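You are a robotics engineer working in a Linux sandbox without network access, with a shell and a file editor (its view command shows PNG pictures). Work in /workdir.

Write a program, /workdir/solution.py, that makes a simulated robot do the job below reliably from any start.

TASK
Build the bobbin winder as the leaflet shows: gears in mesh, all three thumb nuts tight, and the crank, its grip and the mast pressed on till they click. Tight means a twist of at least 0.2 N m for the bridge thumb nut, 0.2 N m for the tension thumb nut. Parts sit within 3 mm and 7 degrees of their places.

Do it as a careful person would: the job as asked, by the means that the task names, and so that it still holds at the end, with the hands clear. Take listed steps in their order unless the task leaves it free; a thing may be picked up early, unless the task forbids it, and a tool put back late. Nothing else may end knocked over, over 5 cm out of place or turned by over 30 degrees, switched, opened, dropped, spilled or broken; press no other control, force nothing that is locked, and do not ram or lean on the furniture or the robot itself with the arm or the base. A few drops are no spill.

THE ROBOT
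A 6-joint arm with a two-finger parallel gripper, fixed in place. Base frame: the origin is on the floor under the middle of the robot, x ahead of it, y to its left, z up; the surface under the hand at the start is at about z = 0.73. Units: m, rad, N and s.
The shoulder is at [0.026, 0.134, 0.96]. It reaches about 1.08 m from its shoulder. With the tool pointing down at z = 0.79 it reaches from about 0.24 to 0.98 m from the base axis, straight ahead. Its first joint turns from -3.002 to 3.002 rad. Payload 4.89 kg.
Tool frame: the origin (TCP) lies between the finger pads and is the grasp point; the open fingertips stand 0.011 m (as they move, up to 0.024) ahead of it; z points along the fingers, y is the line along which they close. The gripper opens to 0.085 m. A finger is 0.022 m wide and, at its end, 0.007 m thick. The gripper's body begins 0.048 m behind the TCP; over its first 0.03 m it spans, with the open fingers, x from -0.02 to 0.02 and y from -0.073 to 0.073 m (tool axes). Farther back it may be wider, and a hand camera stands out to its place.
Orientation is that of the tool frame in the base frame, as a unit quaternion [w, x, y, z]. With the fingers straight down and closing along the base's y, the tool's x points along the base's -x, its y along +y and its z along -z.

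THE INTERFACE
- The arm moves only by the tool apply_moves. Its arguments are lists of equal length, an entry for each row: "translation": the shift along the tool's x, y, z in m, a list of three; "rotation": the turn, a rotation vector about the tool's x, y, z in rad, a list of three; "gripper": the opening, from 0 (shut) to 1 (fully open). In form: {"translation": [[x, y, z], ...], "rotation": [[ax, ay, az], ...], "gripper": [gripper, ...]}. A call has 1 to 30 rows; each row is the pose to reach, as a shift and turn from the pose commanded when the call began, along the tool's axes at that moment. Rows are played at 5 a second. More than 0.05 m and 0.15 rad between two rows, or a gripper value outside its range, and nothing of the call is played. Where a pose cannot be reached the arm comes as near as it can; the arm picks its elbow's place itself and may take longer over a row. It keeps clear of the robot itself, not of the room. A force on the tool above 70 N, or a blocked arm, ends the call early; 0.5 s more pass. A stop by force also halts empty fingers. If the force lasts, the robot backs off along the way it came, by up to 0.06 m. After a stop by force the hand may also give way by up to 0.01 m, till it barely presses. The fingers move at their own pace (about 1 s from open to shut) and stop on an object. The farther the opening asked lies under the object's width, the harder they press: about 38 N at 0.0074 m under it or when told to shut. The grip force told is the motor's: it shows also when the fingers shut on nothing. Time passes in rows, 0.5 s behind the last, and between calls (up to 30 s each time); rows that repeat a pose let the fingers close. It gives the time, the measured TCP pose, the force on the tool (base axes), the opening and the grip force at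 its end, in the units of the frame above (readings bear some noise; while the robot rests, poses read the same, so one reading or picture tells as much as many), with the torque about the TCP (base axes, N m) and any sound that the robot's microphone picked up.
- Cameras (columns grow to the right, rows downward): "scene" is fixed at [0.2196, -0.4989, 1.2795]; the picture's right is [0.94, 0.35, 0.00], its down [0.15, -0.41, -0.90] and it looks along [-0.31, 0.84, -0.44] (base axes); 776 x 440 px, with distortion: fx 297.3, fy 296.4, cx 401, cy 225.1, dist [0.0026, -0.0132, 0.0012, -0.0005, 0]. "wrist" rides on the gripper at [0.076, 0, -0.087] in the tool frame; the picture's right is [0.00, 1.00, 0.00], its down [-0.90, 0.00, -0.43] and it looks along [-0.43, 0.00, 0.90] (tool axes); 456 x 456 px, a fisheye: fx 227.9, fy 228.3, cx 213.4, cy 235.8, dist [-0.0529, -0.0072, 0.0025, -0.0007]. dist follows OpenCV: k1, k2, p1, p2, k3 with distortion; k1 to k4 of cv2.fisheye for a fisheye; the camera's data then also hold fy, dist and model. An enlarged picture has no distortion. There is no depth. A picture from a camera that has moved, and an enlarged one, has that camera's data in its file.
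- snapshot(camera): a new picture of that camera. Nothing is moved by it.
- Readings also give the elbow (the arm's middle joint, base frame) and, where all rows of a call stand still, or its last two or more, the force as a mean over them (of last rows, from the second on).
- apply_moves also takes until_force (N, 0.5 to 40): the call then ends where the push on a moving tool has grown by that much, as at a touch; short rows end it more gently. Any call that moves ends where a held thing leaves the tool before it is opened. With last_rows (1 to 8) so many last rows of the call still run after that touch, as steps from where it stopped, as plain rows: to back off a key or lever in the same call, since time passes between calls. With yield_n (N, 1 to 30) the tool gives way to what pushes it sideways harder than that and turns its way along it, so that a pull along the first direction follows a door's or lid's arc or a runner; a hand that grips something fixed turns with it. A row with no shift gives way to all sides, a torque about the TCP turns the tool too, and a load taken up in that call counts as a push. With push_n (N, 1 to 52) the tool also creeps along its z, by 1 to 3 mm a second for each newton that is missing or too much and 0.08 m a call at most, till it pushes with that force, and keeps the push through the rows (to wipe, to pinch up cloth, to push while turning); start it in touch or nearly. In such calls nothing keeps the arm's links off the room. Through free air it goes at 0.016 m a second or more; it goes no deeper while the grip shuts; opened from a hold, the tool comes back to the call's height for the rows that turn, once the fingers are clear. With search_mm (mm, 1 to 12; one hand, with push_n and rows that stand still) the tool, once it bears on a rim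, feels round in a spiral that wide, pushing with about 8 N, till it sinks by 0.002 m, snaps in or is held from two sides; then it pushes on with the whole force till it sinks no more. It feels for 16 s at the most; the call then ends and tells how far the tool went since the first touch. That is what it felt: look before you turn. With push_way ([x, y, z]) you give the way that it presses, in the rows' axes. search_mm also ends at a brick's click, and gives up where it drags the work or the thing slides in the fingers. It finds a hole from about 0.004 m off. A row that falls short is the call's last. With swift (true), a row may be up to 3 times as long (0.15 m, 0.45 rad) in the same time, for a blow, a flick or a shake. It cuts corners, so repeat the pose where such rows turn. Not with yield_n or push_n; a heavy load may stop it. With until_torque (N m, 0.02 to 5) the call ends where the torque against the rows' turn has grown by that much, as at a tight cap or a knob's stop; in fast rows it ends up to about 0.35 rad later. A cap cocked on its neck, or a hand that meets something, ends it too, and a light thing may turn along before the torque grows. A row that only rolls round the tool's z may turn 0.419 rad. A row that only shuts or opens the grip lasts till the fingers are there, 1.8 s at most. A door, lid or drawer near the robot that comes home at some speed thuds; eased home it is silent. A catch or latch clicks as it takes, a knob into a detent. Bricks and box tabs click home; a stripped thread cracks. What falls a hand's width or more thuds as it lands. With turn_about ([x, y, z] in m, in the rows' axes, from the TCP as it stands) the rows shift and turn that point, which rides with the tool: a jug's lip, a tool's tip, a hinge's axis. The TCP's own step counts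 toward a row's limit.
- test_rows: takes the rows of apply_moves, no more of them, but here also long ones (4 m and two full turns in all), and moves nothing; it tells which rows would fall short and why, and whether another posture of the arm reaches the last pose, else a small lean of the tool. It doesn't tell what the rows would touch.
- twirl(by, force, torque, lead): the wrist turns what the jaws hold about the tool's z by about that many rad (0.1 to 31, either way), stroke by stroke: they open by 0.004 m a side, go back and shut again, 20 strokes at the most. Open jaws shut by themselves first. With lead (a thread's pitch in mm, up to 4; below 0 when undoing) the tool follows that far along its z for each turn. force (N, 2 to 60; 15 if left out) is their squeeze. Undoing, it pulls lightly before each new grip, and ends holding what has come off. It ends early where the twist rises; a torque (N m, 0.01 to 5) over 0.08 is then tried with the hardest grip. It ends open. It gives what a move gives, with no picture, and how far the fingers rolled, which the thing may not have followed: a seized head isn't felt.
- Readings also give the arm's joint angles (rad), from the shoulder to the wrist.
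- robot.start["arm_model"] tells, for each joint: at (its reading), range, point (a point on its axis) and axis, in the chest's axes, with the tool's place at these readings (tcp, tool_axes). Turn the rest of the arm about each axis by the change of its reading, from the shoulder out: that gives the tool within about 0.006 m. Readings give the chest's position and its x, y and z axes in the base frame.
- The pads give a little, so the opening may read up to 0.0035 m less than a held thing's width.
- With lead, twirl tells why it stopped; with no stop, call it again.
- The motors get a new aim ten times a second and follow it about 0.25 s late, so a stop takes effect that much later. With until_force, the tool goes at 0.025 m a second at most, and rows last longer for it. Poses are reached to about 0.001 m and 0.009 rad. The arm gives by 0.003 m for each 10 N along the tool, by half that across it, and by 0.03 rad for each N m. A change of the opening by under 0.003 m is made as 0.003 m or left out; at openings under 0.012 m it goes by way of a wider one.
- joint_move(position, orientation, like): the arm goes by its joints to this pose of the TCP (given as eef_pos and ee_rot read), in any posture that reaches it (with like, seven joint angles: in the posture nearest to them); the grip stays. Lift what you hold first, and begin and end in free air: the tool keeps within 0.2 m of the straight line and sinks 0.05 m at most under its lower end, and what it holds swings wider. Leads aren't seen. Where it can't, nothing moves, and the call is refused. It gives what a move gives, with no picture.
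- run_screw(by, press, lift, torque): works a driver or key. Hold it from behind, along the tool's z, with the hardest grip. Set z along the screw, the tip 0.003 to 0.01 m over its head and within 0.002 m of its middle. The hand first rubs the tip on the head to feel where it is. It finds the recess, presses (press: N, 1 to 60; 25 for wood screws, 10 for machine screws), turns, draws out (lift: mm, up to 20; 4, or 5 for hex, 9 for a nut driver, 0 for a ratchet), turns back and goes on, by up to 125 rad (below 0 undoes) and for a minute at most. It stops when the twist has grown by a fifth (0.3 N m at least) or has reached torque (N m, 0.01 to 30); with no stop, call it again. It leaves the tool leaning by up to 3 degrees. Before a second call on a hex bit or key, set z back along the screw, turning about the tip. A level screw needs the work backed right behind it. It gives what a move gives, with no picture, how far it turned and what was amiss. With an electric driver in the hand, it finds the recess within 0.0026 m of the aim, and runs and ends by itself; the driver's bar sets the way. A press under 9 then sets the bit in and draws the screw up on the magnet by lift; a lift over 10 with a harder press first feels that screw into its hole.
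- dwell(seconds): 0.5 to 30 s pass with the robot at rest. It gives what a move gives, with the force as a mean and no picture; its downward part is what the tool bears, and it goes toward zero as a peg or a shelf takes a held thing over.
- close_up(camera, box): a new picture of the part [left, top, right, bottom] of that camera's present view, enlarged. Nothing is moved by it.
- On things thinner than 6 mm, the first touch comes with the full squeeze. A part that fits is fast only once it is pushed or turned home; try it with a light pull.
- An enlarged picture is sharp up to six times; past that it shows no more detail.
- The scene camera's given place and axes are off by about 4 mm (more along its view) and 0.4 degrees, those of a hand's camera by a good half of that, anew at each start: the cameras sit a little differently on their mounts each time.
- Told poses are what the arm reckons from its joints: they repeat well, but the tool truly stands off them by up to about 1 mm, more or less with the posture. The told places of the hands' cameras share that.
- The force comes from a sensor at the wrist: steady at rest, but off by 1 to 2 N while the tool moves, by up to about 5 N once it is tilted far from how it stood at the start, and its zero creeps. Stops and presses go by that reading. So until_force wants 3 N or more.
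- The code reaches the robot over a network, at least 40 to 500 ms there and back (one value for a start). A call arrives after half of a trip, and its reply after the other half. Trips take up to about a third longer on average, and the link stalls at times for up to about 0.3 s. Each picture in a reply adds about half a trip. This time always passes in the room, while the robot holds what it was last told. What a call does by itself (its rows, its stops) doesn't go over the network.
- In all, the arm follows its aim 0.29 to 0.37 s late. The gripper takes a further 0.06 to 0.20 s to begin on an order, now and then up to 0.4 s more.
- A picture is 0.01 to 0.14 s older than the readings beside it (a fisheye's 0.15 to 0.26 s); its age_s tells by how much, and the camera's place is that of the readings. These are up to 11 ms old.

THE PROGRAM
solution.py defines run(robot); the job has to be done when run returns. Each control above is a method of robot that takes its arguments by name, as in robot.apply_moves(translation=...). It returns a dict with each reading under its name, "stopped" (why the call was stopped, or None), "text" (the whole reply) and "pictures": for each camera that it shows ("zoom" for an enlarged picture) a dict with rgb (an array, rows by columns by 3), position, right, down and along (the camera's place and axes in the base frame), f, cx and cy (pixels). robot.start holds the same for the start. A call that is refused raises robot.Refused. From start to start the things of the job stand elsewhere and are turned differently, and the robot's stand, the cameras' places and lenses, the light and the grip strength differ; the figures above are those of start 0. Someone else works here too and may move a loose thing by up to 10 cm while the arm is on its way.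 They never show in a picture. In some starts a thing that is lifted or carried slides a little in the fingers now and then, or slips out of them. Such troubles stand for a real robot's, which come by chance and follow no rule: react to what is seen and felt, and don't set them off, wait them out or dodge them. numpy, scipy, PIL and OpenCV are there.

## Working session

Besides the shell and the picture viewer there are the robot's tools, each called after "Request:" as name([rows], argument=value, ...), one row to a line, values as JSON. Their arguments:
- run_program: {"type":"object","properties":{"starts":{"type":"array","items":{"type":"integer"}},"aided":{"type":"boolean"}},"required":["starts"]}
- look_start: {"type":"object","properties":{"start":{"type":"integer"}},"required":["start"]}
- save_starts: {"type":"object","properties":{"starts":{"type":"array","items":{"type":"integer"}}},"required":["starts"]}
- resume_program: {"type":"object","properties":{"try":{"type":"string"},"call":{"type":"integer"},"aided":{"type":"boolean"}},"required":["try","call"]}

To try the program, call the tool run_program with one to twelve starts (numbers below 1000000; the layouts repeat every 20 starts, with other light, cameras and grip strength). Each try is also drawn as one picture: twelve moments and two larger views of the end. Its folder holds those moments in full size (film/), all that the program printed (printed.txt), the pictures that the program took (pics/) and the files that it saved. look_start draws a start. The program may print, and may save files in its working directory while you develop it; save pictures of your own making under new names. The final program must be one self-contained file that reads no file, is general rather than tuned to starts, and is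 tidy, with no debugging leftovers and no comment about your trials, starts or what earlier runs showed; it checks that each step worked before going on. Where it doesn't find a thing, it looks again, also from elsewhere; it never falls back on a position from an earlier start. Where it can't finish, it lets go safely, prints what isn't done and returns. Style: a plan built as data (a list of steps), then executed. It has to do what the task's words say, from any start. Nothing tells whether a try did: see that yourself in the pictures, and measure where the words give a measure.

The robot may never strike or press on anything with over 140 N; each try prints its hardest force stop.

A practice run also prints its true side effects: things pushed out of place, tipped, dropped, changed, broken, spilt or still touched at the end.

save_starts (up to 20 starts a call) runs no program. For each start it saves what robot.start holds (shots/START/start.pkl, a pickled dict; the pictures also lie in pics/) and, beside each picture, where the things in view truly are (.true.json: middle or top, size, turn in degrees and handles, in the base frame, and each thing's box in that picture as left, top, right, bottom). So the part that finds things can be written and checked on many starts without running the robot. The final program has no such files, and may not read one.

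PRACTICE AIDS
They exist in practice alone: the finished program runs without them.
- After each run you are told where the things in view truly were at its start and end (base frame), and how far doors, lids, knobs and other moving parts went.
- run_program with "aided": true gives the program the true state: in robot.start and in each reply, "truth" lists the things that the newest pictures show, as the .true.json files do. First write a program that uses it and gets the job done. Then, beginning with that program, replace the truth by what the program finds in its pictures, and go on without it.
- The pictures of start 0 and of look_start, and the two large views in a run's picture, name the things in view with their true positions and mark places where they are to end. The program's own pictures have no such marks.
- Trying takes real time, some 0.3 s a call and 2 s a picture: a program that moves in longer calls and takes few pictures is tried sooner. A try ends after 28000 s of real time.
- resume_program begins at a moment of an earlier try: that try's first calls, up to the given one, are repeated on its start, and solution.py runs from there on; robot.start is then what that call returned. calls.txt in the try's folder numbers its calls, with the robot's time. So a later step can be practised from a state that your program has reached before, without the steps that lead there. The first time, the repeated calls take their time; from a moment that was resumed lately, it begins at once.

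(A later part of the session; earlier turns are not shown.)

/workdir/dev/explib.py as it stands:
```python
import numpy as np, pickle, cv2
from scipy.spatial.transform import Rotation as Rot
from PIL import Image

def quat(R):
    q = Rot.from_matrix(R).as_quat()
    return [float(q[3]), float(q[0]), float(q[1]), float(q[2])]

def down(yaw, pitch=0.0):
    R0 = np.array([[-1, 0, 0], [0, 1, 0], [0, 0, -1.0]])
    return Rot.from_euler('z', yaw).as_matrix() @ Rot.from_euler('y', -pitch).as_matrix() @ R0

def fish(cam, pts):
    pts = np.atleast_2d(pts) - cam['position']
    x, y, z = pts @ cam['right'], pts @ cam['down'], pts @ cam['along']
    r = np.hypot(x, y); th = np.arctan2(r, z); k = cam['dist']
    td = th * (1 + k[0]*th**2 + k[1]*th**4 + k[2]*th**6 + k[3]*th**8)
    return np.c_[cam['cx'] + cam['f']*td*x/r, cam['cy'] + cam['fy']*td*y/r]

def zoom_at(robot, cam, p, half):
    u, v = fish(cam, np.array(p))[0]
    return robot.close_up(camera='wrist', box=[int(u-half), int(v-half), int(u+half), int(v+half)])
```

Request:
run_program(starts=[0,1], aided=true)

```text
start 0: the program ran to its end; ended at 15 s after 15 calls; force stops 0; side effects: none; picture: runs/007_start0/film.png
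truly, at the start (base frame, m): winder base middle [0.403, 0.361, 0.765], turned 82.0 degrees; large gear middle [0.733, 0.154, 0.762], turned -16.0 degrees; middle gear middle [0.571, 0.105, 0.748], turned -119.0 degrees; spindle gear middle [0.664, 0.103, 0.755], turned -45.0 degrees; bridge spacer middle [0.531, 0.23, 0.737], turned -24.0 degrees; bridge spacer middle [0.444, 0.146, 0.737], turned -52.0 degrees; gear bridge middle [0.564, 0.186, 0.748], turned 45.0 degrees; bare steel bobbin middle [0.203, 0.564, 0.743], turned -44.0 degrees; tension disc middle [0.153, 0.52, 0.747], turned -46.0 degrees; tension disc middle [0.203, 0.468, 0.747], turned -46.0 degrees; tension felt middle [0.102, 0.571, 0.747], turned -46.0 degrees; tension spring middle [0.082, 0.479, 0.744], turned 119.0 degrees; cone holder middle [0.159, 0.61, 0.753], turned -46.0 degrees; small thread cone middle [0.339, 0.746, 0.769], turned 59.0 degrees; bridge thumb nut middle [0.649, 0.017, 0.744], turned 13.0 degrees; bridge thumb nut middle [0.243, 0.514, 0.744], turned -94.0 degrees
truly, at the end (base frame, m): winder base middle [0.403, 0.361, 0.765], turned 82.0 degrees; large gear middle [0.733, 0.154, 0.762], turned -16.0 degrees; middle gear middle [0.571, 0.105, 0.748], turned -119.0 degrees; spindle gear middle [0.664, 0.103, 0.755], turned -45.0 degrees; bridge spacer middle [0.531, 0.23, 0.737], turned -24.0 degrees; bridge spacer middle [0.444, 0.146, 0.737], turned -52.0 degrees; gear bridge middle [0.564, 0.186, 0.748], turned 45.0 degrees; bare steel bobbin middle [0.203, 0.564, 0.743], turned -44.0 degrees; tension disc middle [0.153, 0.52, 0.747], turned -46.0 degrees; tension disc middle [0.203, 0.468, 0.747], turned -46.0 degrees; tension felt middle [0.102, 0.571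, 0.747], turned -46.0 degrees; tension spring middle [0.082, 0.479, 0.744], turned 119.0 degrees; cone holder middle [0.159, 0.61, 0.753], turned -46.0 degrees; small thread cone middle [0.339, 0.746, 0.769], turned 59.0 degrees; bridge thumb nut middle [0.649, 0.017, 0.744], turned 13.0 degrees; bridge thumb nut middle [0.243, 0.514, 0.744], turned -94.0 degrees

start 1: the program ran to its end; ended at 16 s after 15 calls; force stops 0; side effects: none; picture: runs/007_start1/film.png
truly, at the start (base frame, m): winder base middle [0.452, 0.395, 0.765], turned 59.0 degrees; large gear middle [0.755, 0.259, 0.762], turned 117.0 degrees; middle gear middle [0.657, 0.244, 0.748], turned -48.0 degrees; spindle gear middle [0.698, 0.207, 0.755], turned 19.0 degrees; bridge spacer middle [0.542, 0.168, 0.744], turned -115.0 degrees; bridge spacer middle [0.642, 0.169, 0.744], turned -48.0 degrees; gear bridge middle [0.604, 0.285, 0.748], turned 42.0 degrees; bare steel bobbin middle [0.223, 0.84, 0.736], turned -95.0 degrees; tension disc middle [0.196, 0.627, 0.747], turned -45.0 degrees; tension disc middle [0.247, 0.576, 0.747], turned -45.0 degrees; tension felt middle [0.145, 0.678, 0.747], turned -45.0 degrees; tension spring middle [0.279, 0.606, 0.744], turned 149.0 degrees; cone holder middle [0.202, 0.718, 0.753], turned -45.0 degrees; small thread cone middle [0.312, 0.755, 0.776], turned -141.0 degrees; bridge thumb nut middle [0.723, 0.145, 0.744], turned 59.0 degrees; bridge thumb nut middle [0.313, 0.642, 0.744], turned -170.0 degrees
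truly, at the end (base frame, m): winder base middle [0.452, 0.395, 0.765], turned 59.0 degrees; large gear middle [0.755, 0.259, 0.762], turned 117.0 degrees; middle gear middle [0.657, 0.244, 0.748], turned -48.0 degrees; spindle gear middle [0.698, 0.207, 0.755], turned 19.0 degrees; bridge spacer middle [0.542, 0.168, 0.744], turned -115.0 degrees; bridge spacer middle [0.642, 0.169, 0.744], turned -48.0 degrees; gear bridge middle [0.604, 0.285, 0.748], turned 42.0 degrees; bare steel bobbin middle [0.223, 0.84, 0.736], turned -95.0 degrees; tension disc middle [0.196, 0.627, 0.747], turned -45.0 degrees; tension disc middle [0.247, 0.576, 0.747], turned -45.0 degrees; tension felt middle [0.145, 0.678, 0.747], turned -45.0 degrees; tension spring middle [0.279, 0.606, 0.744], turned 149.0 degrees; cone holder middle [0.202, 0.718, 0.753], turned -45.0 degrees; small thread cone middle [0.312, 0.755, 0.776], turned -141.0 degrees; bridge thumb nut middle [0.723, 0.145, 0.744], turned 59.0 degrees; bridge thumb nut middle [0.313, 0.642, 0.744], turned -170.0 degrees
```

```bash
cd /workdir; python3 -c "
from PIL import Image
import pickle,glob
W=Image.new('RGB',(456*4,912))
for j,s in enumerate((0,1)):
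    L=pickle.load(open(f'runs/007_start{s}/log.pkl','rb'))
    W.paste(Image.fromarray(L[0][2]['rgb']).rotate(180),(0,j*456))
    for i in (3,2,1):
        W.paste(Image.fromarray(L[i][4][0][0]['rgb']).rotate(180),((4-i)*456,j*456))
        print(L[i][0],L[i][4][0][0]['f'],[(t['name'],t['tilt']) for t in L[i][4][0][1]][-5:], len(L[i][4][0][1]))
W.save('tmp/a.png')
print(L[1][4][0][1][-2:])
"
```

```text
left 262.7 [('tension spring', 0), ('cone holder', 0), ('small thread cone', 0), ('bridge thumb nut', 0), ('bridge thumb nut', 0)] 16
base 262.7 [('tension spring', 0), ('cone holder', 0), ('small thread cone', 0), ('bridge thumb nut', 0), ('bridge thumb nut', 0)] 16
right 262.7 [('tension spring', 0), ('cone holder', 0), ('small thread cone', 0), ('bridge thumb nut', 0), ('bridge thumb nut', 0)] 16
left 261.2 [('tension spring', 0), ('cone holder', 0), ('small thread cone', 0), ('bridge thumb nut', 3), ('bridge thumb nut', 0)] 16
base 261.2 [('tension spring', 0), ('cone holder', 0), ('small thread cone', 0), ('bridge thumb nut', 3), ('bridge thumb nut', 0)] 16
right 261.2 [('tension spring', 0), ('cone holder', 0), ('small thread cone', 0), ('bridge thumb nut', 3), ('bridge thumb nut', 0)] 16
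[{'name': 'bridge thumb nut', 'centre': [0.723, 0.145, 0.744], 'size': [0.026, 0.026, 0.014], 'yaw': 59.0, 'tilt': 3, 'foot_top_z': [0.736, 0.752]}, {'name': 'bridge thumb nut', 'centre': [0.313, 0.642, 0.744], 'size': [0.026, 0.026, 0.014], 'yaw': -170.0, 'tilt': 0, 'foot_top_z': [0.737, 0.751]}]
```

View /workdir/tmp/a.png

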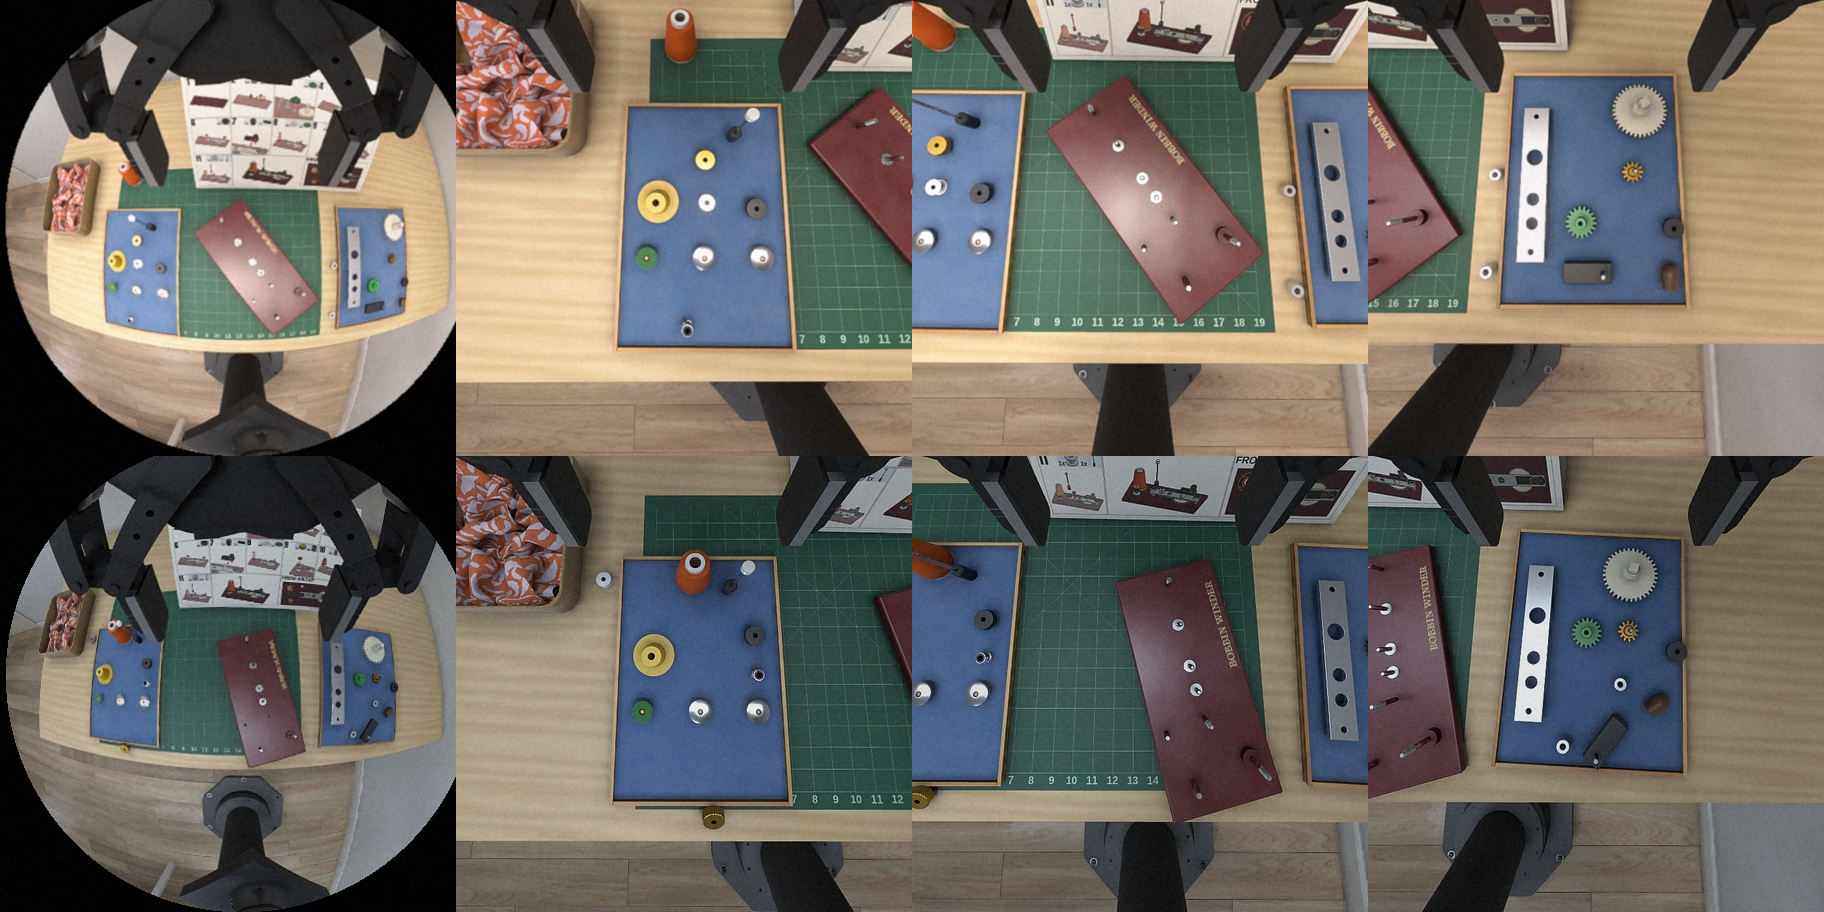

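```bash
cd /workdir; cat dev/explib.py > solution.py; cat >> solution.py <<'EOF'

def run(robot):
    T = {t['name']: t for t in robot.start['truth']}
    f = np.array(T['tension felt']['centre']); eu = np.array([1,1,0])/2**.5; ev = np.array([-1,1,0])/2**.5
    fv = f@ev; fu = f@eu
    log = []
    def look(name, u, v, h, boxes, pitch=0):
        R = down(np.radians(45), np.radians(pitch))
        campos = u*eu+v*ev+[0,0,h]
        robot.joint_move(position=list(campos - R @ np.array([0.076, 0, -0.087])), orientation=quat(R))
        st = robot.dwell(seconds=0.8)
        s = robot.snapshot(camera='wrist')
        cam = s['pictures']['wrist']
        zs = []
        for (du, dv) in boxes:
            c = (u+du)*eu+(v+dv)*ev+[0,0,0.74]
            uv = fish(cam, np.array([c + 0.11*(a*eu+b*ev) for a in (-1,0,1) for b in (-1,0,1)]))
            lo, hi = uv.min(0), uv.max(0)
            z = robot.close_up(camera='wrist', box=[float(max(lo[0],0)), float(max(lo[1],0)), float(hi[0]), float(hi[1])])
            zs.append(z['pictures']['zoom'])
        log.append((name, {k: st[k] for k in ('eef_pos','ee_rot','joint angles')}, cam, s['truth'], zs))
    look('all', 0.55, 0.0, 1.25, [])
    q = [(a*0.105, b*0.105) for a in (-1,1) for b in (-1,1)]
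    look('right', fu+0.06, fv-0.68, 1.13, q)
    look('base', fu+0.06, fv-0.37, 1.13, q)
    look('left', fu+0.08, fv-0.06, 1.13, q)
    pickle.dump(log, open('log.pkl', 'wb'))
EOF
```

```text
(no output)
```

Request:
run_program(starts=[0,1,2,3,4,5,6,7,8,9], aided=true)

```text
start 0: the program ran to its end; ended at 18 s after 24 calls; force stops 0; side effects: none; picture: runs/008_start0/film.png
truly, at the start (base frame, m): winder base middle [0.403, 0.361, 0.765], turned 82.0 degrees; large gear middle [0.733, 0.154, 0.762], turned -16.0 degrees; middle gear middle [0.571, 0.105, 0.748], turned -119.0 degrees; spindle gear middle [0.664, 0.103, 0.755], turned -45.0 degrees; bridge spacer middle [0.531, 0.23, 0.737], turned -24.0 degrees; bridge spacer middle [0.444, 0.146, 0.737], turned -52.0 degrees; gear bridge middle [0.564, 0.186, 0.748], turned 45.0 degrees; bare steel bobbin middle [0.203, 0.564, 0.743], turned -44.0 degrees; tension disc middle [0.153, 0.52, 0.747], turned -46.0 degrees; tension disc middle [0.203, 0.468, 0.747], turned -46.0 degrees; tension felt middle [0.102, 0.571, 0.747], turned -46.0 degrees; tension spring middle [0.082, 0.479, 0.744], turned 119.0 degrees; cone holder middle [0.159, 0.61, 0.753], turned -46.0 degrees; small thread cone middle [0.339, 0.746, 0.769], turned 59.0 degrees; bridge thumb nut middle [0.649, 0.017, 0.744], turned 13.0 degrees; bridge thumb nut middle [0.243, 0.514, 0.744], turned -94.0 degrees
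truly, at the end (base frame, m): winder base middle [0.403, 0.361, 0.765], turned 82.0 degrees; large gear middle [0.733, 0.154, 0.762], turned -16.0 degrees; middle gear middle [0.571, 0.105, 0.748], turned -119.0 degrees; spindle gear middle [0.664, 0.103, 0.755], turned -45.0 degrees; bridge spacer middle [0.531, 0.23, 0.737], turned -24.0 degrees; bridge spacer middle [0.444, 0.146, 0.737], turned -52.0 degrees; gear bridge middle [0.564, 0.186, 0.748], turned 45.0 degrees; bare steel bobbin middle [0.203, 0.564, 0.743], turned -44.0 degrees; tension disc middle [0.153, 0.52, 0.747], turned -46.0 degrees; tension disc middle [0.203, 0.468, 0.747], turned -46.0 degrees; tension felt middle [0.102, 0.571, 0.747], turned -46.0 degrees; tension spring middle [0.082, 0.479, 0.744], turned 119.0 degrees; cone holder middle [0.159, 0.61, 0.753], turned -46.0 degrees; small thread cone middle [0.339, 0.746, 0.769], turned 59.0 degrees; bridge thumb nut middle [0.649, 0.017, 0.744], turned 13.0 degrees; bridge thumb nut middle [0.243, 0.514, 0.744], turned -94.0 degrees

start 1: the program ran to its end; ended at 19 s after 24 calls; force stops 0; side effects: none; picture: runs/008_start1/film.png
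truly, at the start (base frame, m): winder base middle [0.452, 0.395, 0.765], turned 59.0 degrees; large gear middle [0.755, 0.259, 0.762], turned 117.0 degrees; middle gear middle [0.657, 0.244, 0.748], turned -48.0 degrees; spindle gear middle [0.698, 0.207, 0.755], turned 19.0 degrees; bridge spacer middle [0.542, 0.168, 0.744], turned -115.0 degrees; bridge spacer middle [0.642, 0.169, 0.744], turned -48.0 degrees; gear bridge middle [0.604, 0.285, 0.748], turned 42.0 degrees; bare steel bobbin middle [0.223, 0.84, 0.736], turned -95.0 degrees; tension disc middle [0.196, 0.627, 0.747], turned -45.0 degrees; tension disc middle [0.247, 0.576, 0.747], turned -45.0 degrees; tension felt middle [0.145, 0.678, 0.747], turned -45.0 degrees; tension spring middle [0.279, 0.606, 0.744], turned 149.0 degrees; cone holder middle [0.202, 0.718, 0.753], turned -45.0 degrees; small thread cone middle [0.312, 0.755, 0.776], turned -141.0 degrees; bridge thumb nut middle [0.723, 0.145, 0.744], turned 59.0 degrees; bridge thumb nut middle [0.313, 0.642, 0.744], turned -170.0 degrees
truly, at the end (base frame, m): winder base middle [0.452, 0.395, 0.765], turned 59.0 degrees; large gear middle [0.755, 0.259, 0.762], turned 117.0 degrees; middle gear middle [0.657, 0.244, 0.748], turned -48.0 degrees; spindle gear middle [0.698, 0.207, 0.755], turned 19.0 degrees; bridge spacer middle [0.542, 0.168, 0.744], turned -115.0 degrees; bridge spacer middle [0.642, 0.169, 0.744], turned -48.0 degrees; gear bridge middle [0.604, 0.285, 0.748], turned 42.0 degrees; bare steel bobbin middle [0.223, 0.84, 0.736], turned -95.0 degrees; tension disc middle [0.196, 0.627, 0.747], turned -45.0 degrees; tension disc middle [0.247, 0.576, 0.747], turned -45.0 degrees; tension felt middle [0.145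, 0.678, 0.747], turned -45.0 degrees; tension spring middle [0.279, 0.606, 0.744], turned 149.0 degrees; cone holder middle [0.202, 0.718, 0.753], turned -45.0 degrees; small thread cone middle [0.312, 0.755, 0.776], turned -141.0 degrees; bridge thumb nut middle [0.723, 0.145, 0.744], turned 59.0 degrees; bridge thumb nut middle [0.313, 0.642, 0.744], turned -170.0 degrees

start 2: the program ran to its end; ended at 29 s after 24 calls; force stops 0; side effects: none; picture: runs/008_start2/film.png
truly, at the start (base frame, m): winder base middle [0.436, 0.374, 0.765], turned 74.0 degrees; large gear middle [0.724, 0.219, 0.762], turned -43.0 degrees; middle gear middle [0.639, 0.117, 0.748], turned -112.0 degrees; spindle gear middle [0.695, 0.098, 0.755], turned -126.0 degrees; bridge spacer middle [0.571, 0.277, 0.737], turned -145.0 degrees; bridge spacer middle [0.53, 0.112, 0.744], turned 169.0 degrees; gear bridge middle [0.605, 0.215, 0.748], turned 47.0 degrees; bare steel bobbin middle [0.263, 0.557, 0.743], turned 87.0 degrees; tension disc middle [0.196, 0.556, 0.747], turned -45.0 degrees; tension disc middle [0.247, 0.506, 0.747], turned -45.0 degrees; tension felt middle [0.145, 0.607, 0.747], turned -45.0 degrees; tension spring middle [0.291, 0.631, 0.744], turned 35.0 degrees; cone holder middle [0.202, 0.647, 0.753], turned -45.0 degrees; small thread cone middle [0.431, 0.714, 0.769], turned 29.0 degrees; bridge thumb nut middle [0.814, 0.181, 0.744], turned 32.0 degrees; bridge thumb nut middle [0.188, 0.719, 0.74], turned 75.0 degrees
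truly, at the end (base frame, m): winder base middle [0.436, 0.374, 0.765], turned 74.0 degrees; large gear middle [0.724, 0.219, 0.762], turned -43.0 degrees; middle gear middle [0.639, 0.117, 0.748], turned -112.0 degrees; spindle gear middle [0.695, 0.098, 0.755], turned -126.0 degrees; bridge spacer middle [0.571, 0.277, 0.737], turned -145.0 degrees; bridge spacer middle [0.53, 0.112, 0.744], turned 169.0 degrees; gear bridge middle [0.605, 0.215, 0.748], turned 47.0 degrees; bare steel bobbin middle [0.263, 0.557, 0.743], turned 87.0 degrees; tension disc middle [0.196, 0.556, 0.747], turned -45.0 degrees; tension disc middle [0.247, 0.506, 0.747], turned -45.0 degrees; tension felt middle [0.145, 0.607, 0.747], turned -45.0 degrees; tension spring middle [0.291, 0.631, 0.744], turned 35.0 degrees; cone holder middle [0.202, 0.647, 0.753], turned -45.0 degrees; small thread cone middle [0.431, 0.714, 0.769], turned 29.0 degrees; bridge thumb nut middle [0.814, 0.181, 0.744], turned 32.0 degrees; bridge thumb nut middle [0.188, 0.719, 0.74], turned 75.0 degrees

start 3: the program ran to its end; ended at 19 s after 24 calls; force stops 0; side effects: none; picture: runs/008_start3/film.png
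truly, at the start (base frame, m): winder base middle [0.376, 0.397, 0.765], turned 145.0 degrees; large gear middle [0.705, 0.238, 0.762], turned -63.0 degrees; middle gear middle [0.606, 0.215, 0.748], turned -42.0 degrees; spindle gear middle [0.654, 0.172, 0.755], turned -42.0 degrees; bridge spacer middle [0.558, 0.175, 0.744], turned -42.0 degrees; bridge spacer middle [0.6, 0.138, 0.744], turned -42.0 degrees; gear bridge middle [0.549, 0.25, 0.748], turned 48.0 degrees; bare steel bobbin middle [0.03, 0.594, 0.743], turned -115.0 degrees; tension disc middle [0.161, 0.592, 0.747], turned -45.0 degrees; tension disc middle [0.211, 0.541, 0.747], turned -45.0 degrees; tension felt middle [0.11, 0.643, 0.747], turned -45.0 degrees; tension spring middle [0.186, 0.786, 0.737], turned 91.0 degrees; cone holder middle [0.196, 0.651, 0.753], turned -94.0 degrees; small thread cone middle [0.325, 0.752, 0.769], turned -1.0 degrees; bridge thumb nut middle [0.602, 0.067, 0.744], turned 75.0 degrees; bridge thumb nut middle [0.113, 0.556, 0.744], turned 112.0 degrees
truly, at the end (base frame, m): winder base middle [0.376, 0.397, 0.765], turned 145.0 degrees; large gear middle [0.705, 0.238, 0.762], turned -63.0 degrees; middle gear middle [0.606, 0.215, 0.748], turned -42.0 degrees; spindle gear middle [0.654, 0.172, 0.755], turned -42.0 degrees; bridge spacer middle [0.558, 0.175, 0.744], turned -42.0 degrees; bridge spacer middle [0.6, 0.138, 0.744], turned -42.0 degrees; gear bridge middle [0.549, 0.25, 0.748], turned 48.0 degrees; bare steel bobbin middle [0.03, 0.594, 0.743], turned -115.0 degrees; tension disc middle [0.161, 0.592, 0.747], turned -45.0 degrees; tension disc middle [0.211, 0.541, 0.747], turned -45.0 degrees; tension felt middle [0.11, 0.643,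 0.747], turned -45.0 degrees; tension spring middle [0.186, 0.786, 0.737], turned 91.0 degrees; cone holder middle [0.196, 0.651, 0.753], turned -94.0 degrees; small thread cone middle [0.325, 0.752, 0.769], turned -1.0 degrees; bridge thumb nut middle [0.602, 0.067, 0.744], turned 75.0 degrees; bridge thumb nut middle [0.113, 0.556, 0.744], turned 112.0 degrees

start 4: the program ran to its end; ended at 26 s after 24 calls; force stops 0; side effects: none; picture: runs/008_start4/film.png
truly, at the start (base frame, m): winder base middle [0.42, 0.494, 0.765], turned 31.0 degrees; large gear middle [0.781, 0.358, 0.762], turned 134.0 degrees; middle gear middle [0.67, 0.268, 0.748], turned -59.0 degrees; spindle gear middle [0.768, 0.248, 0.755], turned 75.0 degrees; bridge spacer middle [0.552, 0.324, 0.737], turned 143.0 degrees; bridge spacer middle [0.624, 0.384, 0.737], turned 32.0 degrees; gear bridge middle [0.659, 0.339, 0.748], turned 43.0 degrees; bare steel bobbin middle [0.221, 0.617, 0.743], turned -110.0 degrees; tension disc middle [0.231, 0.663, 0.747], turned -45.0 degrees; tension disc middle [0.282, 0.612, 0.747], turned -45.0 degrees; tension felt middle [0.18, 0.713, 0.747], turned -45.0 degrees; tension spring middle [0.195, 0.569, 0.744], turned -97.0 degrees; cone holder middle [0.237, 0.753, 0.753], turned -45.0 degrees; small thread cone middle [0.42, 0.802, 0.769], turned -61.0 degrees; bridge thumb nut middle [0.737, 0.184, 0.744], turned -47.0 degrees; bridge thumb nut middle [0.147, 0.58, 0.74], turned -168.0 degrees
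truly, at the end (base frame, m): winder base middle [0.42, 0.494, 0.765], turned 31.0 degrees; large gear middle [0.781, 0.358, 0.762], turned 134.0 degrees; middle gear middle [0.67, 0.268, 0.748], turned -59.0 degrees; spindle gear middle [0.768, 0.248, 0.755], turned 75.0 degrees; bridge spacer middle [0.552, 0.324, 0.737], turned 143.0 degrees; bridge spacer middle [0.624, 0.384, 0.737], turned 32.0 degrees; gear bridge middle [0.659, 0.339, 0.748], turned 43.0 degrees; bare steel bobbin middle [0.221, 0.617, 0.743], turned -110.0 degrees; tension disc middle [0.231, 0.663, 0.747], turned -45.0 degrees; tension disc middle [0.282, 0.612, 0.747], turned -45.0 degrees; tension felt middle [0.18, 0.713, 0.747], turned -45.0 degrees; tension spring middle [0.195, 0.569, 0.744], turned -97.0 degrees; cone holder middle [0.237, 0.753, 0.753], turned -45.0 degrees; small thread cone middle [0.42, 0.802, 0.769], turned -61.0 degrees; bridge thumb nut middle [0.737, 0.184, 0.744], turned -47.0 degrees; bridge thumb nut middle [0.147, 0.58, 0.74], turned -168.0 degrees

start 5: the program ran to its end; ended at 20 s after 24 calls; force stops 0; side effects: none; picture: runs/008_start5/film.png
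truly, at the start (base frame, m): winder base middle [0.538, 0.358, 0.765], turned -129.0 degrees; large gear middle [0.825, 0.232, 0.762], turned -48.0 degrees; middle gear middle [0.753, 0.168, 0.748], turned 68.0 degrees; spindle gear middle [0.893, 0.175, 0.755], turned -171.0 degrees; bridge spacer middle [0.602, 0.226, 0.737], turned 27.0 degrees; bridge spacer middle [0.69, 0.164, 0.744], turned -81.0 degrees; gear bridge middle [0.694, 0.232, 0.748], turned 42.0 degrees; bare steel bobbin middle [0.327, 0.585, 0.743], turned -158.0 degrees; tension disc middle [0.267, 0.556, 0.747], turned -45.0 degrees; tension disc middle [0.317, 0.506, 0.747], turned -45.0 degrees; tension felt middle [0.216, 0.607, 0.747], turned -45.0 degrees; tension spring middle [0.34, 0.752, 0.744], turned 68.0 degrees; cone holder middle [0.272, 0.647, 0.753], turned -45.0 degrees; small thread cone middle [0.419, 0.73, 0.769], turned -112.0 degrees; bridge thumb nut middle [0.773, 0.098, 0.744], turned -51.0 degrees; bridge thumb nut middle [0.27, 0.458, 0.744], turned -45.0 degrees
truly, at the end (base frame, m): winder base middle [0.538, 0.358, 0.765], turned -129.0 degrees; large gear middle [0.825, 0.232, 0.762], turned -48.0 degrees; middle gear middle [0.753, 0.168, 0.748], turned 68.0 degrees; spindle gear middle [0.893, 0.175, 0.755], turned -171.0 degrees; bridge spacer middle [0.602, 0.226, 0.737], turned 27.0 degrees; bridge spacer middle [0.69, 0.164, 0.744], turned -81.0 degrees; gear bridge middle [0.694, 0.232, 0.748], turned 42.0 degrees; bare steel bobbin middle [0.327, 0.585, 0.743], turned -158.0 degrees; tension disc middle [0.267, 0.556, 0.747], turned -45.0 degrees; tension disc middle [0.317, 0.506, 0.747], turned -45.0 degrees; tension felt middle [0.216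, 0.607, 0.747], turned -45.0 degrees; tension spring middle [0.34, 0.752, 0.744], turned 68.0 degrees; cone holder middle [0.272, 0.647, 0.753], turned -45.0 degrees; small thread cone middle [0.419, 0.73, 0.769], turned -112.0 degrees; bridge thumb nut middle [0.773, 0.098, 0.744], turned -51.0 degrees; bridge thumb nut middle [0.27, 0.458, 0.744], turned -45.0 degrees

start 6: the program ran to its end; ended at 15 s after 24 calls; force stops 0; side effects: none; picture: runs/008_start6/film.png
truly, at the start (base frame, m): winder base middle [0.404, 0.399, 0.765], turned -151.0 degrees; large gear middle [0.707, 0.277, 0.762], turned -47.0 degrees; middle gear middle [0.629, 0.235, 0.748], turned -47.0 degrees; spindle gear middle [0.691, 0.196, 0.755], turned 143.0 degrees; bridge spacer middle [0.59, 0.21, 0.744], turned 46.0 degrees; bridge spacer middle [0.599, 0.166, 0.744], turned -3.0 degrees; gear bridge middle [0.575, 0.275, 0.748], turned 43.0 degrees; bare steel bobbin middle [0.264, 0.647, 0.743], turned -50.0 degrees; tension disc middle [0.161, 0.592, 0.747], turned -45.0 degrees; tension disc middle [0.211, 0.541, 0.747], turned -45.0 degrees; tension felt middle [0.11, 0.643, 0.747], turned -45.0 degrees; tension spring middle [0.156, 0.536, 0.744], turned 111.0 degrees; cone holder middle [0.166, 0.682, 0.753], turned -45.0 degrees; small thread cone middle [0.348, 0.733, 0.769], turned 85.0 degrees; bridge thumb nut middle [0.674, 0.13, 0.744], turned -170.0 degrees; bridge thumb nut middle [0.223, 0.617, 0.744], turned -139.0 degrees
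truly, at the end (base frame, m): winder base middle [0.404, 0.399, 0.765], turned -151.0 degrees; large gear middle [0.707, 0.277, 0.762], turned -47.0 degrees; middle gear middle [0.629, 0.235, 0.748], turned -47.0 degrees; spindle gear middle [0.691, 0.196, 0.755], turned 143.0 degrees; bridge spacer middle [0.59, 0.21, 0.744], turned 46.0 degrees; bridge spacer middle [0.599, 0.166, 0.744], turned -3.0 degrees; gear bridge middle [0.575, 0.275, 0.748], turned 43.0 degrees; bare steel bobbin middle [0.264, 0.647, 0.743], turned -50.0 degrees; tension disc middle [0.161, 0.592, 0.747], turned -45.0 degrees; tension disc middle [0.211, 0.541, 0.747], turned -45.0 degrees; tension felt middle [0.11, 0.643, 0.747], turned -45.0 degrees; tension spring middle [0.156, 0.536, 0.744], turned 111.0 degrees; cone holder middle [0.166, 0.682, 0.753], turned -45.0 degrees; small thread cone middle [0.348, 0.733, 0.769], turned 85.0 degrees; bridge thumb nut middle [0.674, 0.13, 0.744], turned -170.0 degrees; bridge thumb nut middle [0.223, 0.617, 0.744], turned -139.0 degrees

start 7: the program ran to its end; ended at 20 s after 24 calls; force stops 0; side effects: none; picture: runs/008_start7/film.png
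truly, at the start (base frame, m): winder base middle [0.457, 0.39, 0.765], turned 68.0 degrees; large gear middle [0.72, 0.253, 0.762], turned 52.0 degrees; middle gear middle [0.659, 0.199, 0.748], turned -44.0 degrees; spindle gear middle [0.751, 0.153, 0.755], turned -32.0 degrees; bridge spacer middle [0.609, 0.162, 0.744], turned -44.0 degrees; bridge spacer middle [0.649, 0.123, 0.744], turned -44.0 degrees; gear bridge middle [0.604, 0.237, 0.748], turned 46.0 degrees; bare steel bobbin middle [0.17, 0.525, 0.743], turned 25.0 degrees; tension disc middle [0.196, 0.556, 0.747], turned -45.0 degrees; tension disc middle [0.247, 0.506, 0.747], turned -45.0 degrees; tension felt middle [0.145, 0.607, 0.747], turned -45.0 degrees; tension spring middle [0.327, 0.597, 0.744], turned 27.0 degrees; cone holder middle [0.25, 0.675, 0.753], turned -3.0 degrees; small thread cone middle [0.409, 0.749, 0.769], turned -2.0 degrees; bridge thumb nut middle [0.695, 0.142, 0.744], turned 136.0 degrees; bridge thumb nut middle [0.26, 0.56, 0.744], turned 73.0 degrees
truly, at the end (base frame, m): winder base middle [0.457, 0.39, 0.765], turned 68.0 degrees; large gear middle [0.72, 0.253, 0.762], turned 52.0 degrees; middle gear middle [0.659, 0.199, 0.748], turned -44.0 degrees; spindle gear middle [0.751, 0.153, 0.755], turned -32.0 degrees; bridge spacer middle [0.609, 0.162, 0.744], turned -44.0 degrees; bridge spacer middle [0.649, 0.123, 0.744], turned -44.0 degrees; gear bridge middle [0.604, 0.237, 0.748], turned 46.0 degrees; bare steel bobbin middle [0.17, 0.525, 0.743], turned 25.0 degrees; tension disc middle [0.196, 0.556, 0.747], turned -45.0 degrees; tension disc middle [0.247, 0.506, 0.747], turned -45.0 degrees; tension felt middle [0.145, 0.607, 0.747],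 turned -45.0 degrees; tension spring middle [0.327, 0.597, 0.744], turned 27.0 degrees; cone holder middle [0.25, 0.675, 0.753], turned -3.0 degrees; small thread cone middle [0.409, 0.749, 0.769], turned -2.0 degrees; bridge thumb nut middle [0.695, 0.142, 0.744], turned 136.0 degrees; bridge thumb nut middle [0.26, 0.56, 0.744], turned 73.0 degrees

start 8: the program ran to its end; ended at 14 s after 24 calls; force stops 0; side effects: none; picture: runs/008_start8/film.png
truly, at the start (base frame, m): winder base middle [0.542, 0.369, 0.765], turned -118.0 degrees; large gear middle [0.858, 0.247, 0.762], turned -72.0 degrees; middle gear middle [0.765, 0.225, 0.748], turned -49.0 degrees; spindle gear middle [0.837, 0.138, 0.755], turned -106.0 degrees; bridge spacer middle [0.585, 0.149, 0.737], turned 25.0 degrees; bridge spacer middle [0.753, 0.175, 0.744], turned 49.0 degrees; gear bridge middle [0.713, 0.266, 0.748], turned 41.0 degrees; bare steel bobbin middle [0.18, 0.595, 0.743], turned 164.0 degrees; tension disc middle [0.302, 0.592, 0.747], turned -45.0 degrees; tension disc middle [0.353, 0.541, 0.747], turned -45.0 degrees; tension felt middle [0.251, 0.643, 0.747], turned -45.0 degrees; tension spring middle [0.346, 0.762, 0.744], turned -90.0 degrees; cone holder middle [0.308, 0.682, 0.753], turned -45.0 degrees; small thread cone middle [0.536, 0.725, 0.769], turned 44.0 degrees; bridge thumb nut middle [0.785, 0.109, 0.744], turned -49.0 degrees; bridge thumb nut middle [0.187, 0.54, 0.74], turned -154.0 degrees
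truly, at the end (base frame, m): winder base middle [0.542, 0.369, 0.765], turned -118.0 degrees; large gear middle [0.858, 0.247, 0.762], turned -72.0 degrees; middle gear middle [0.765, 0.225, 0.748], turned -49.0 degrees; spindle gear middle [0.837, 0.138, 0.755], turned -106.0 degrees; bridge spacer middle [0.585, 0.149, 0.737], turned 25.0 degrees; bridge spacer middle [0.753, 0.175, 0.744], turned 49.0 degrees; gear bridge middle [0.713, 0.266, 0.748], turned 41.0 degrees; bare steel bobbin middle [0.18, 0.595, 0.743], turned 164.0 degrees; tension disc middle [0.302, 0.592, 0.747], turned -45.0 degrees; tension disc middle [0.353, 0.541, 0.747], turned -45.0 degrees; tension felt middle [0.251, 0.643, 0.747], turned -45.0 degrees; tension spring middle [0.346, 0.762, 0.744], turned -90.0 degrees; cone holder middle [0.308, 0.682, 0.753], turned -45.0 degrees; small thread cone middle [0.536, 0.725, 0.769], turned 44.0 degrees; bridge thumb nut middle [0.785, 0.109, 0.744], turned -49.0 degrees; bridge thumb nut middle [0.187, 0.54, 0.74], turned -154.0 degrees

start 9: the program ran to its end; ended at 15 s after 24 calls; force stops 0; side effects: none; picture: runs/008_start9/film.png
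truly, at the start (base frame, m): winder base middle [0.41, 0.504, 0.765], turned -28.0 degrees; large gear middle [0.714, 0.276, 0.762], turned 0.0 degrees; middle gear middle [0.6, 0.255, 0.748], turned -47.0 degrees; spindle gear middle [0.644, 0.208, 0.755], turned -47.0 degrees; bridge spacer middle [0.548, 0.22, 0.744], turned -47.0 degrees; bridge spacer middle [0.438, 0.219, 0.744], turned 41.0 degrees; gear bridge middle [0.547, 0.295, 0.748], turned 43.0 degrees; bare steel bobbin middle [0.035, 0.631, 0.743], turned 171.0 degrees; tension disc middle [0.125, 0.627, 0.747], turned -45.0 degrees; tension disc middle [0.176, 0.576, 0.747], turned -45.0 degrees; tension felt middle [0.074, 0.678, 0.747], turned -45.0 degrees; tension spring middle [0.181, 0.853, 0.737], turned 166.0 degrees; cone holder middle [0.131, 0.718, 0.753], turned -45.0 degrees; small thread cone middle [0.317, 0.814, 0.769], turned -71.0 degrees; bridge thumb nut middle [0.602, 0.099, 0.744], turned -141.0 degrees; bridge thumb nut middle [0.103, 0.581, 0.744], turned 108.0 degrees
truly, at the end (base frame, m): winder base middle [0.41, 0.504, 0.765], turned -28.0 degrees; large gear middle [0.714, 0.276, 0.762], turned 0.0 degrees; middle gear middle [0.6, 0.255, 0.748], turned -47.0 degrees; spindle gear middle [0.644, 0.208, 0.755], turned -47.0 degrees; bridge spacer middle [0.548, 0.22, 0.744], turned -47.0 degrees; bridge spacer middle [0.438, 0.219, 0.744], turned 41.0 degrees; gear bridge middle [0.547, 0.295, 0.748], turned 43.0 degrees; bare steel bobbin middle [0.035, 0.631, 0.743], turned 171.0 degrees; tension disc middle [0.125, 0.627, 0.747], turned -45.0 degrees; tension disc middle [0.176, 0.576, 0.747], turned -45.0 degrees; tension felt middle [0.074, 0.678, 0.747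], turned -45.0 degrees; tension spring middle [0.181, 0.853, 0.737], turned 166.0 degrees; cone holder middle [0.131, 0.718, 0.753], turned -45.0 degrees; small thread cone middle [0.317, 0.814, 0.769], turned -71.0 degrees; bridge thumb nut middle [0.602, 0.099, 0.744], turned -141.0 degrees; bridge thumb nut middle [0.103, 0.581, 0.744], turned 108.0 degrees
```

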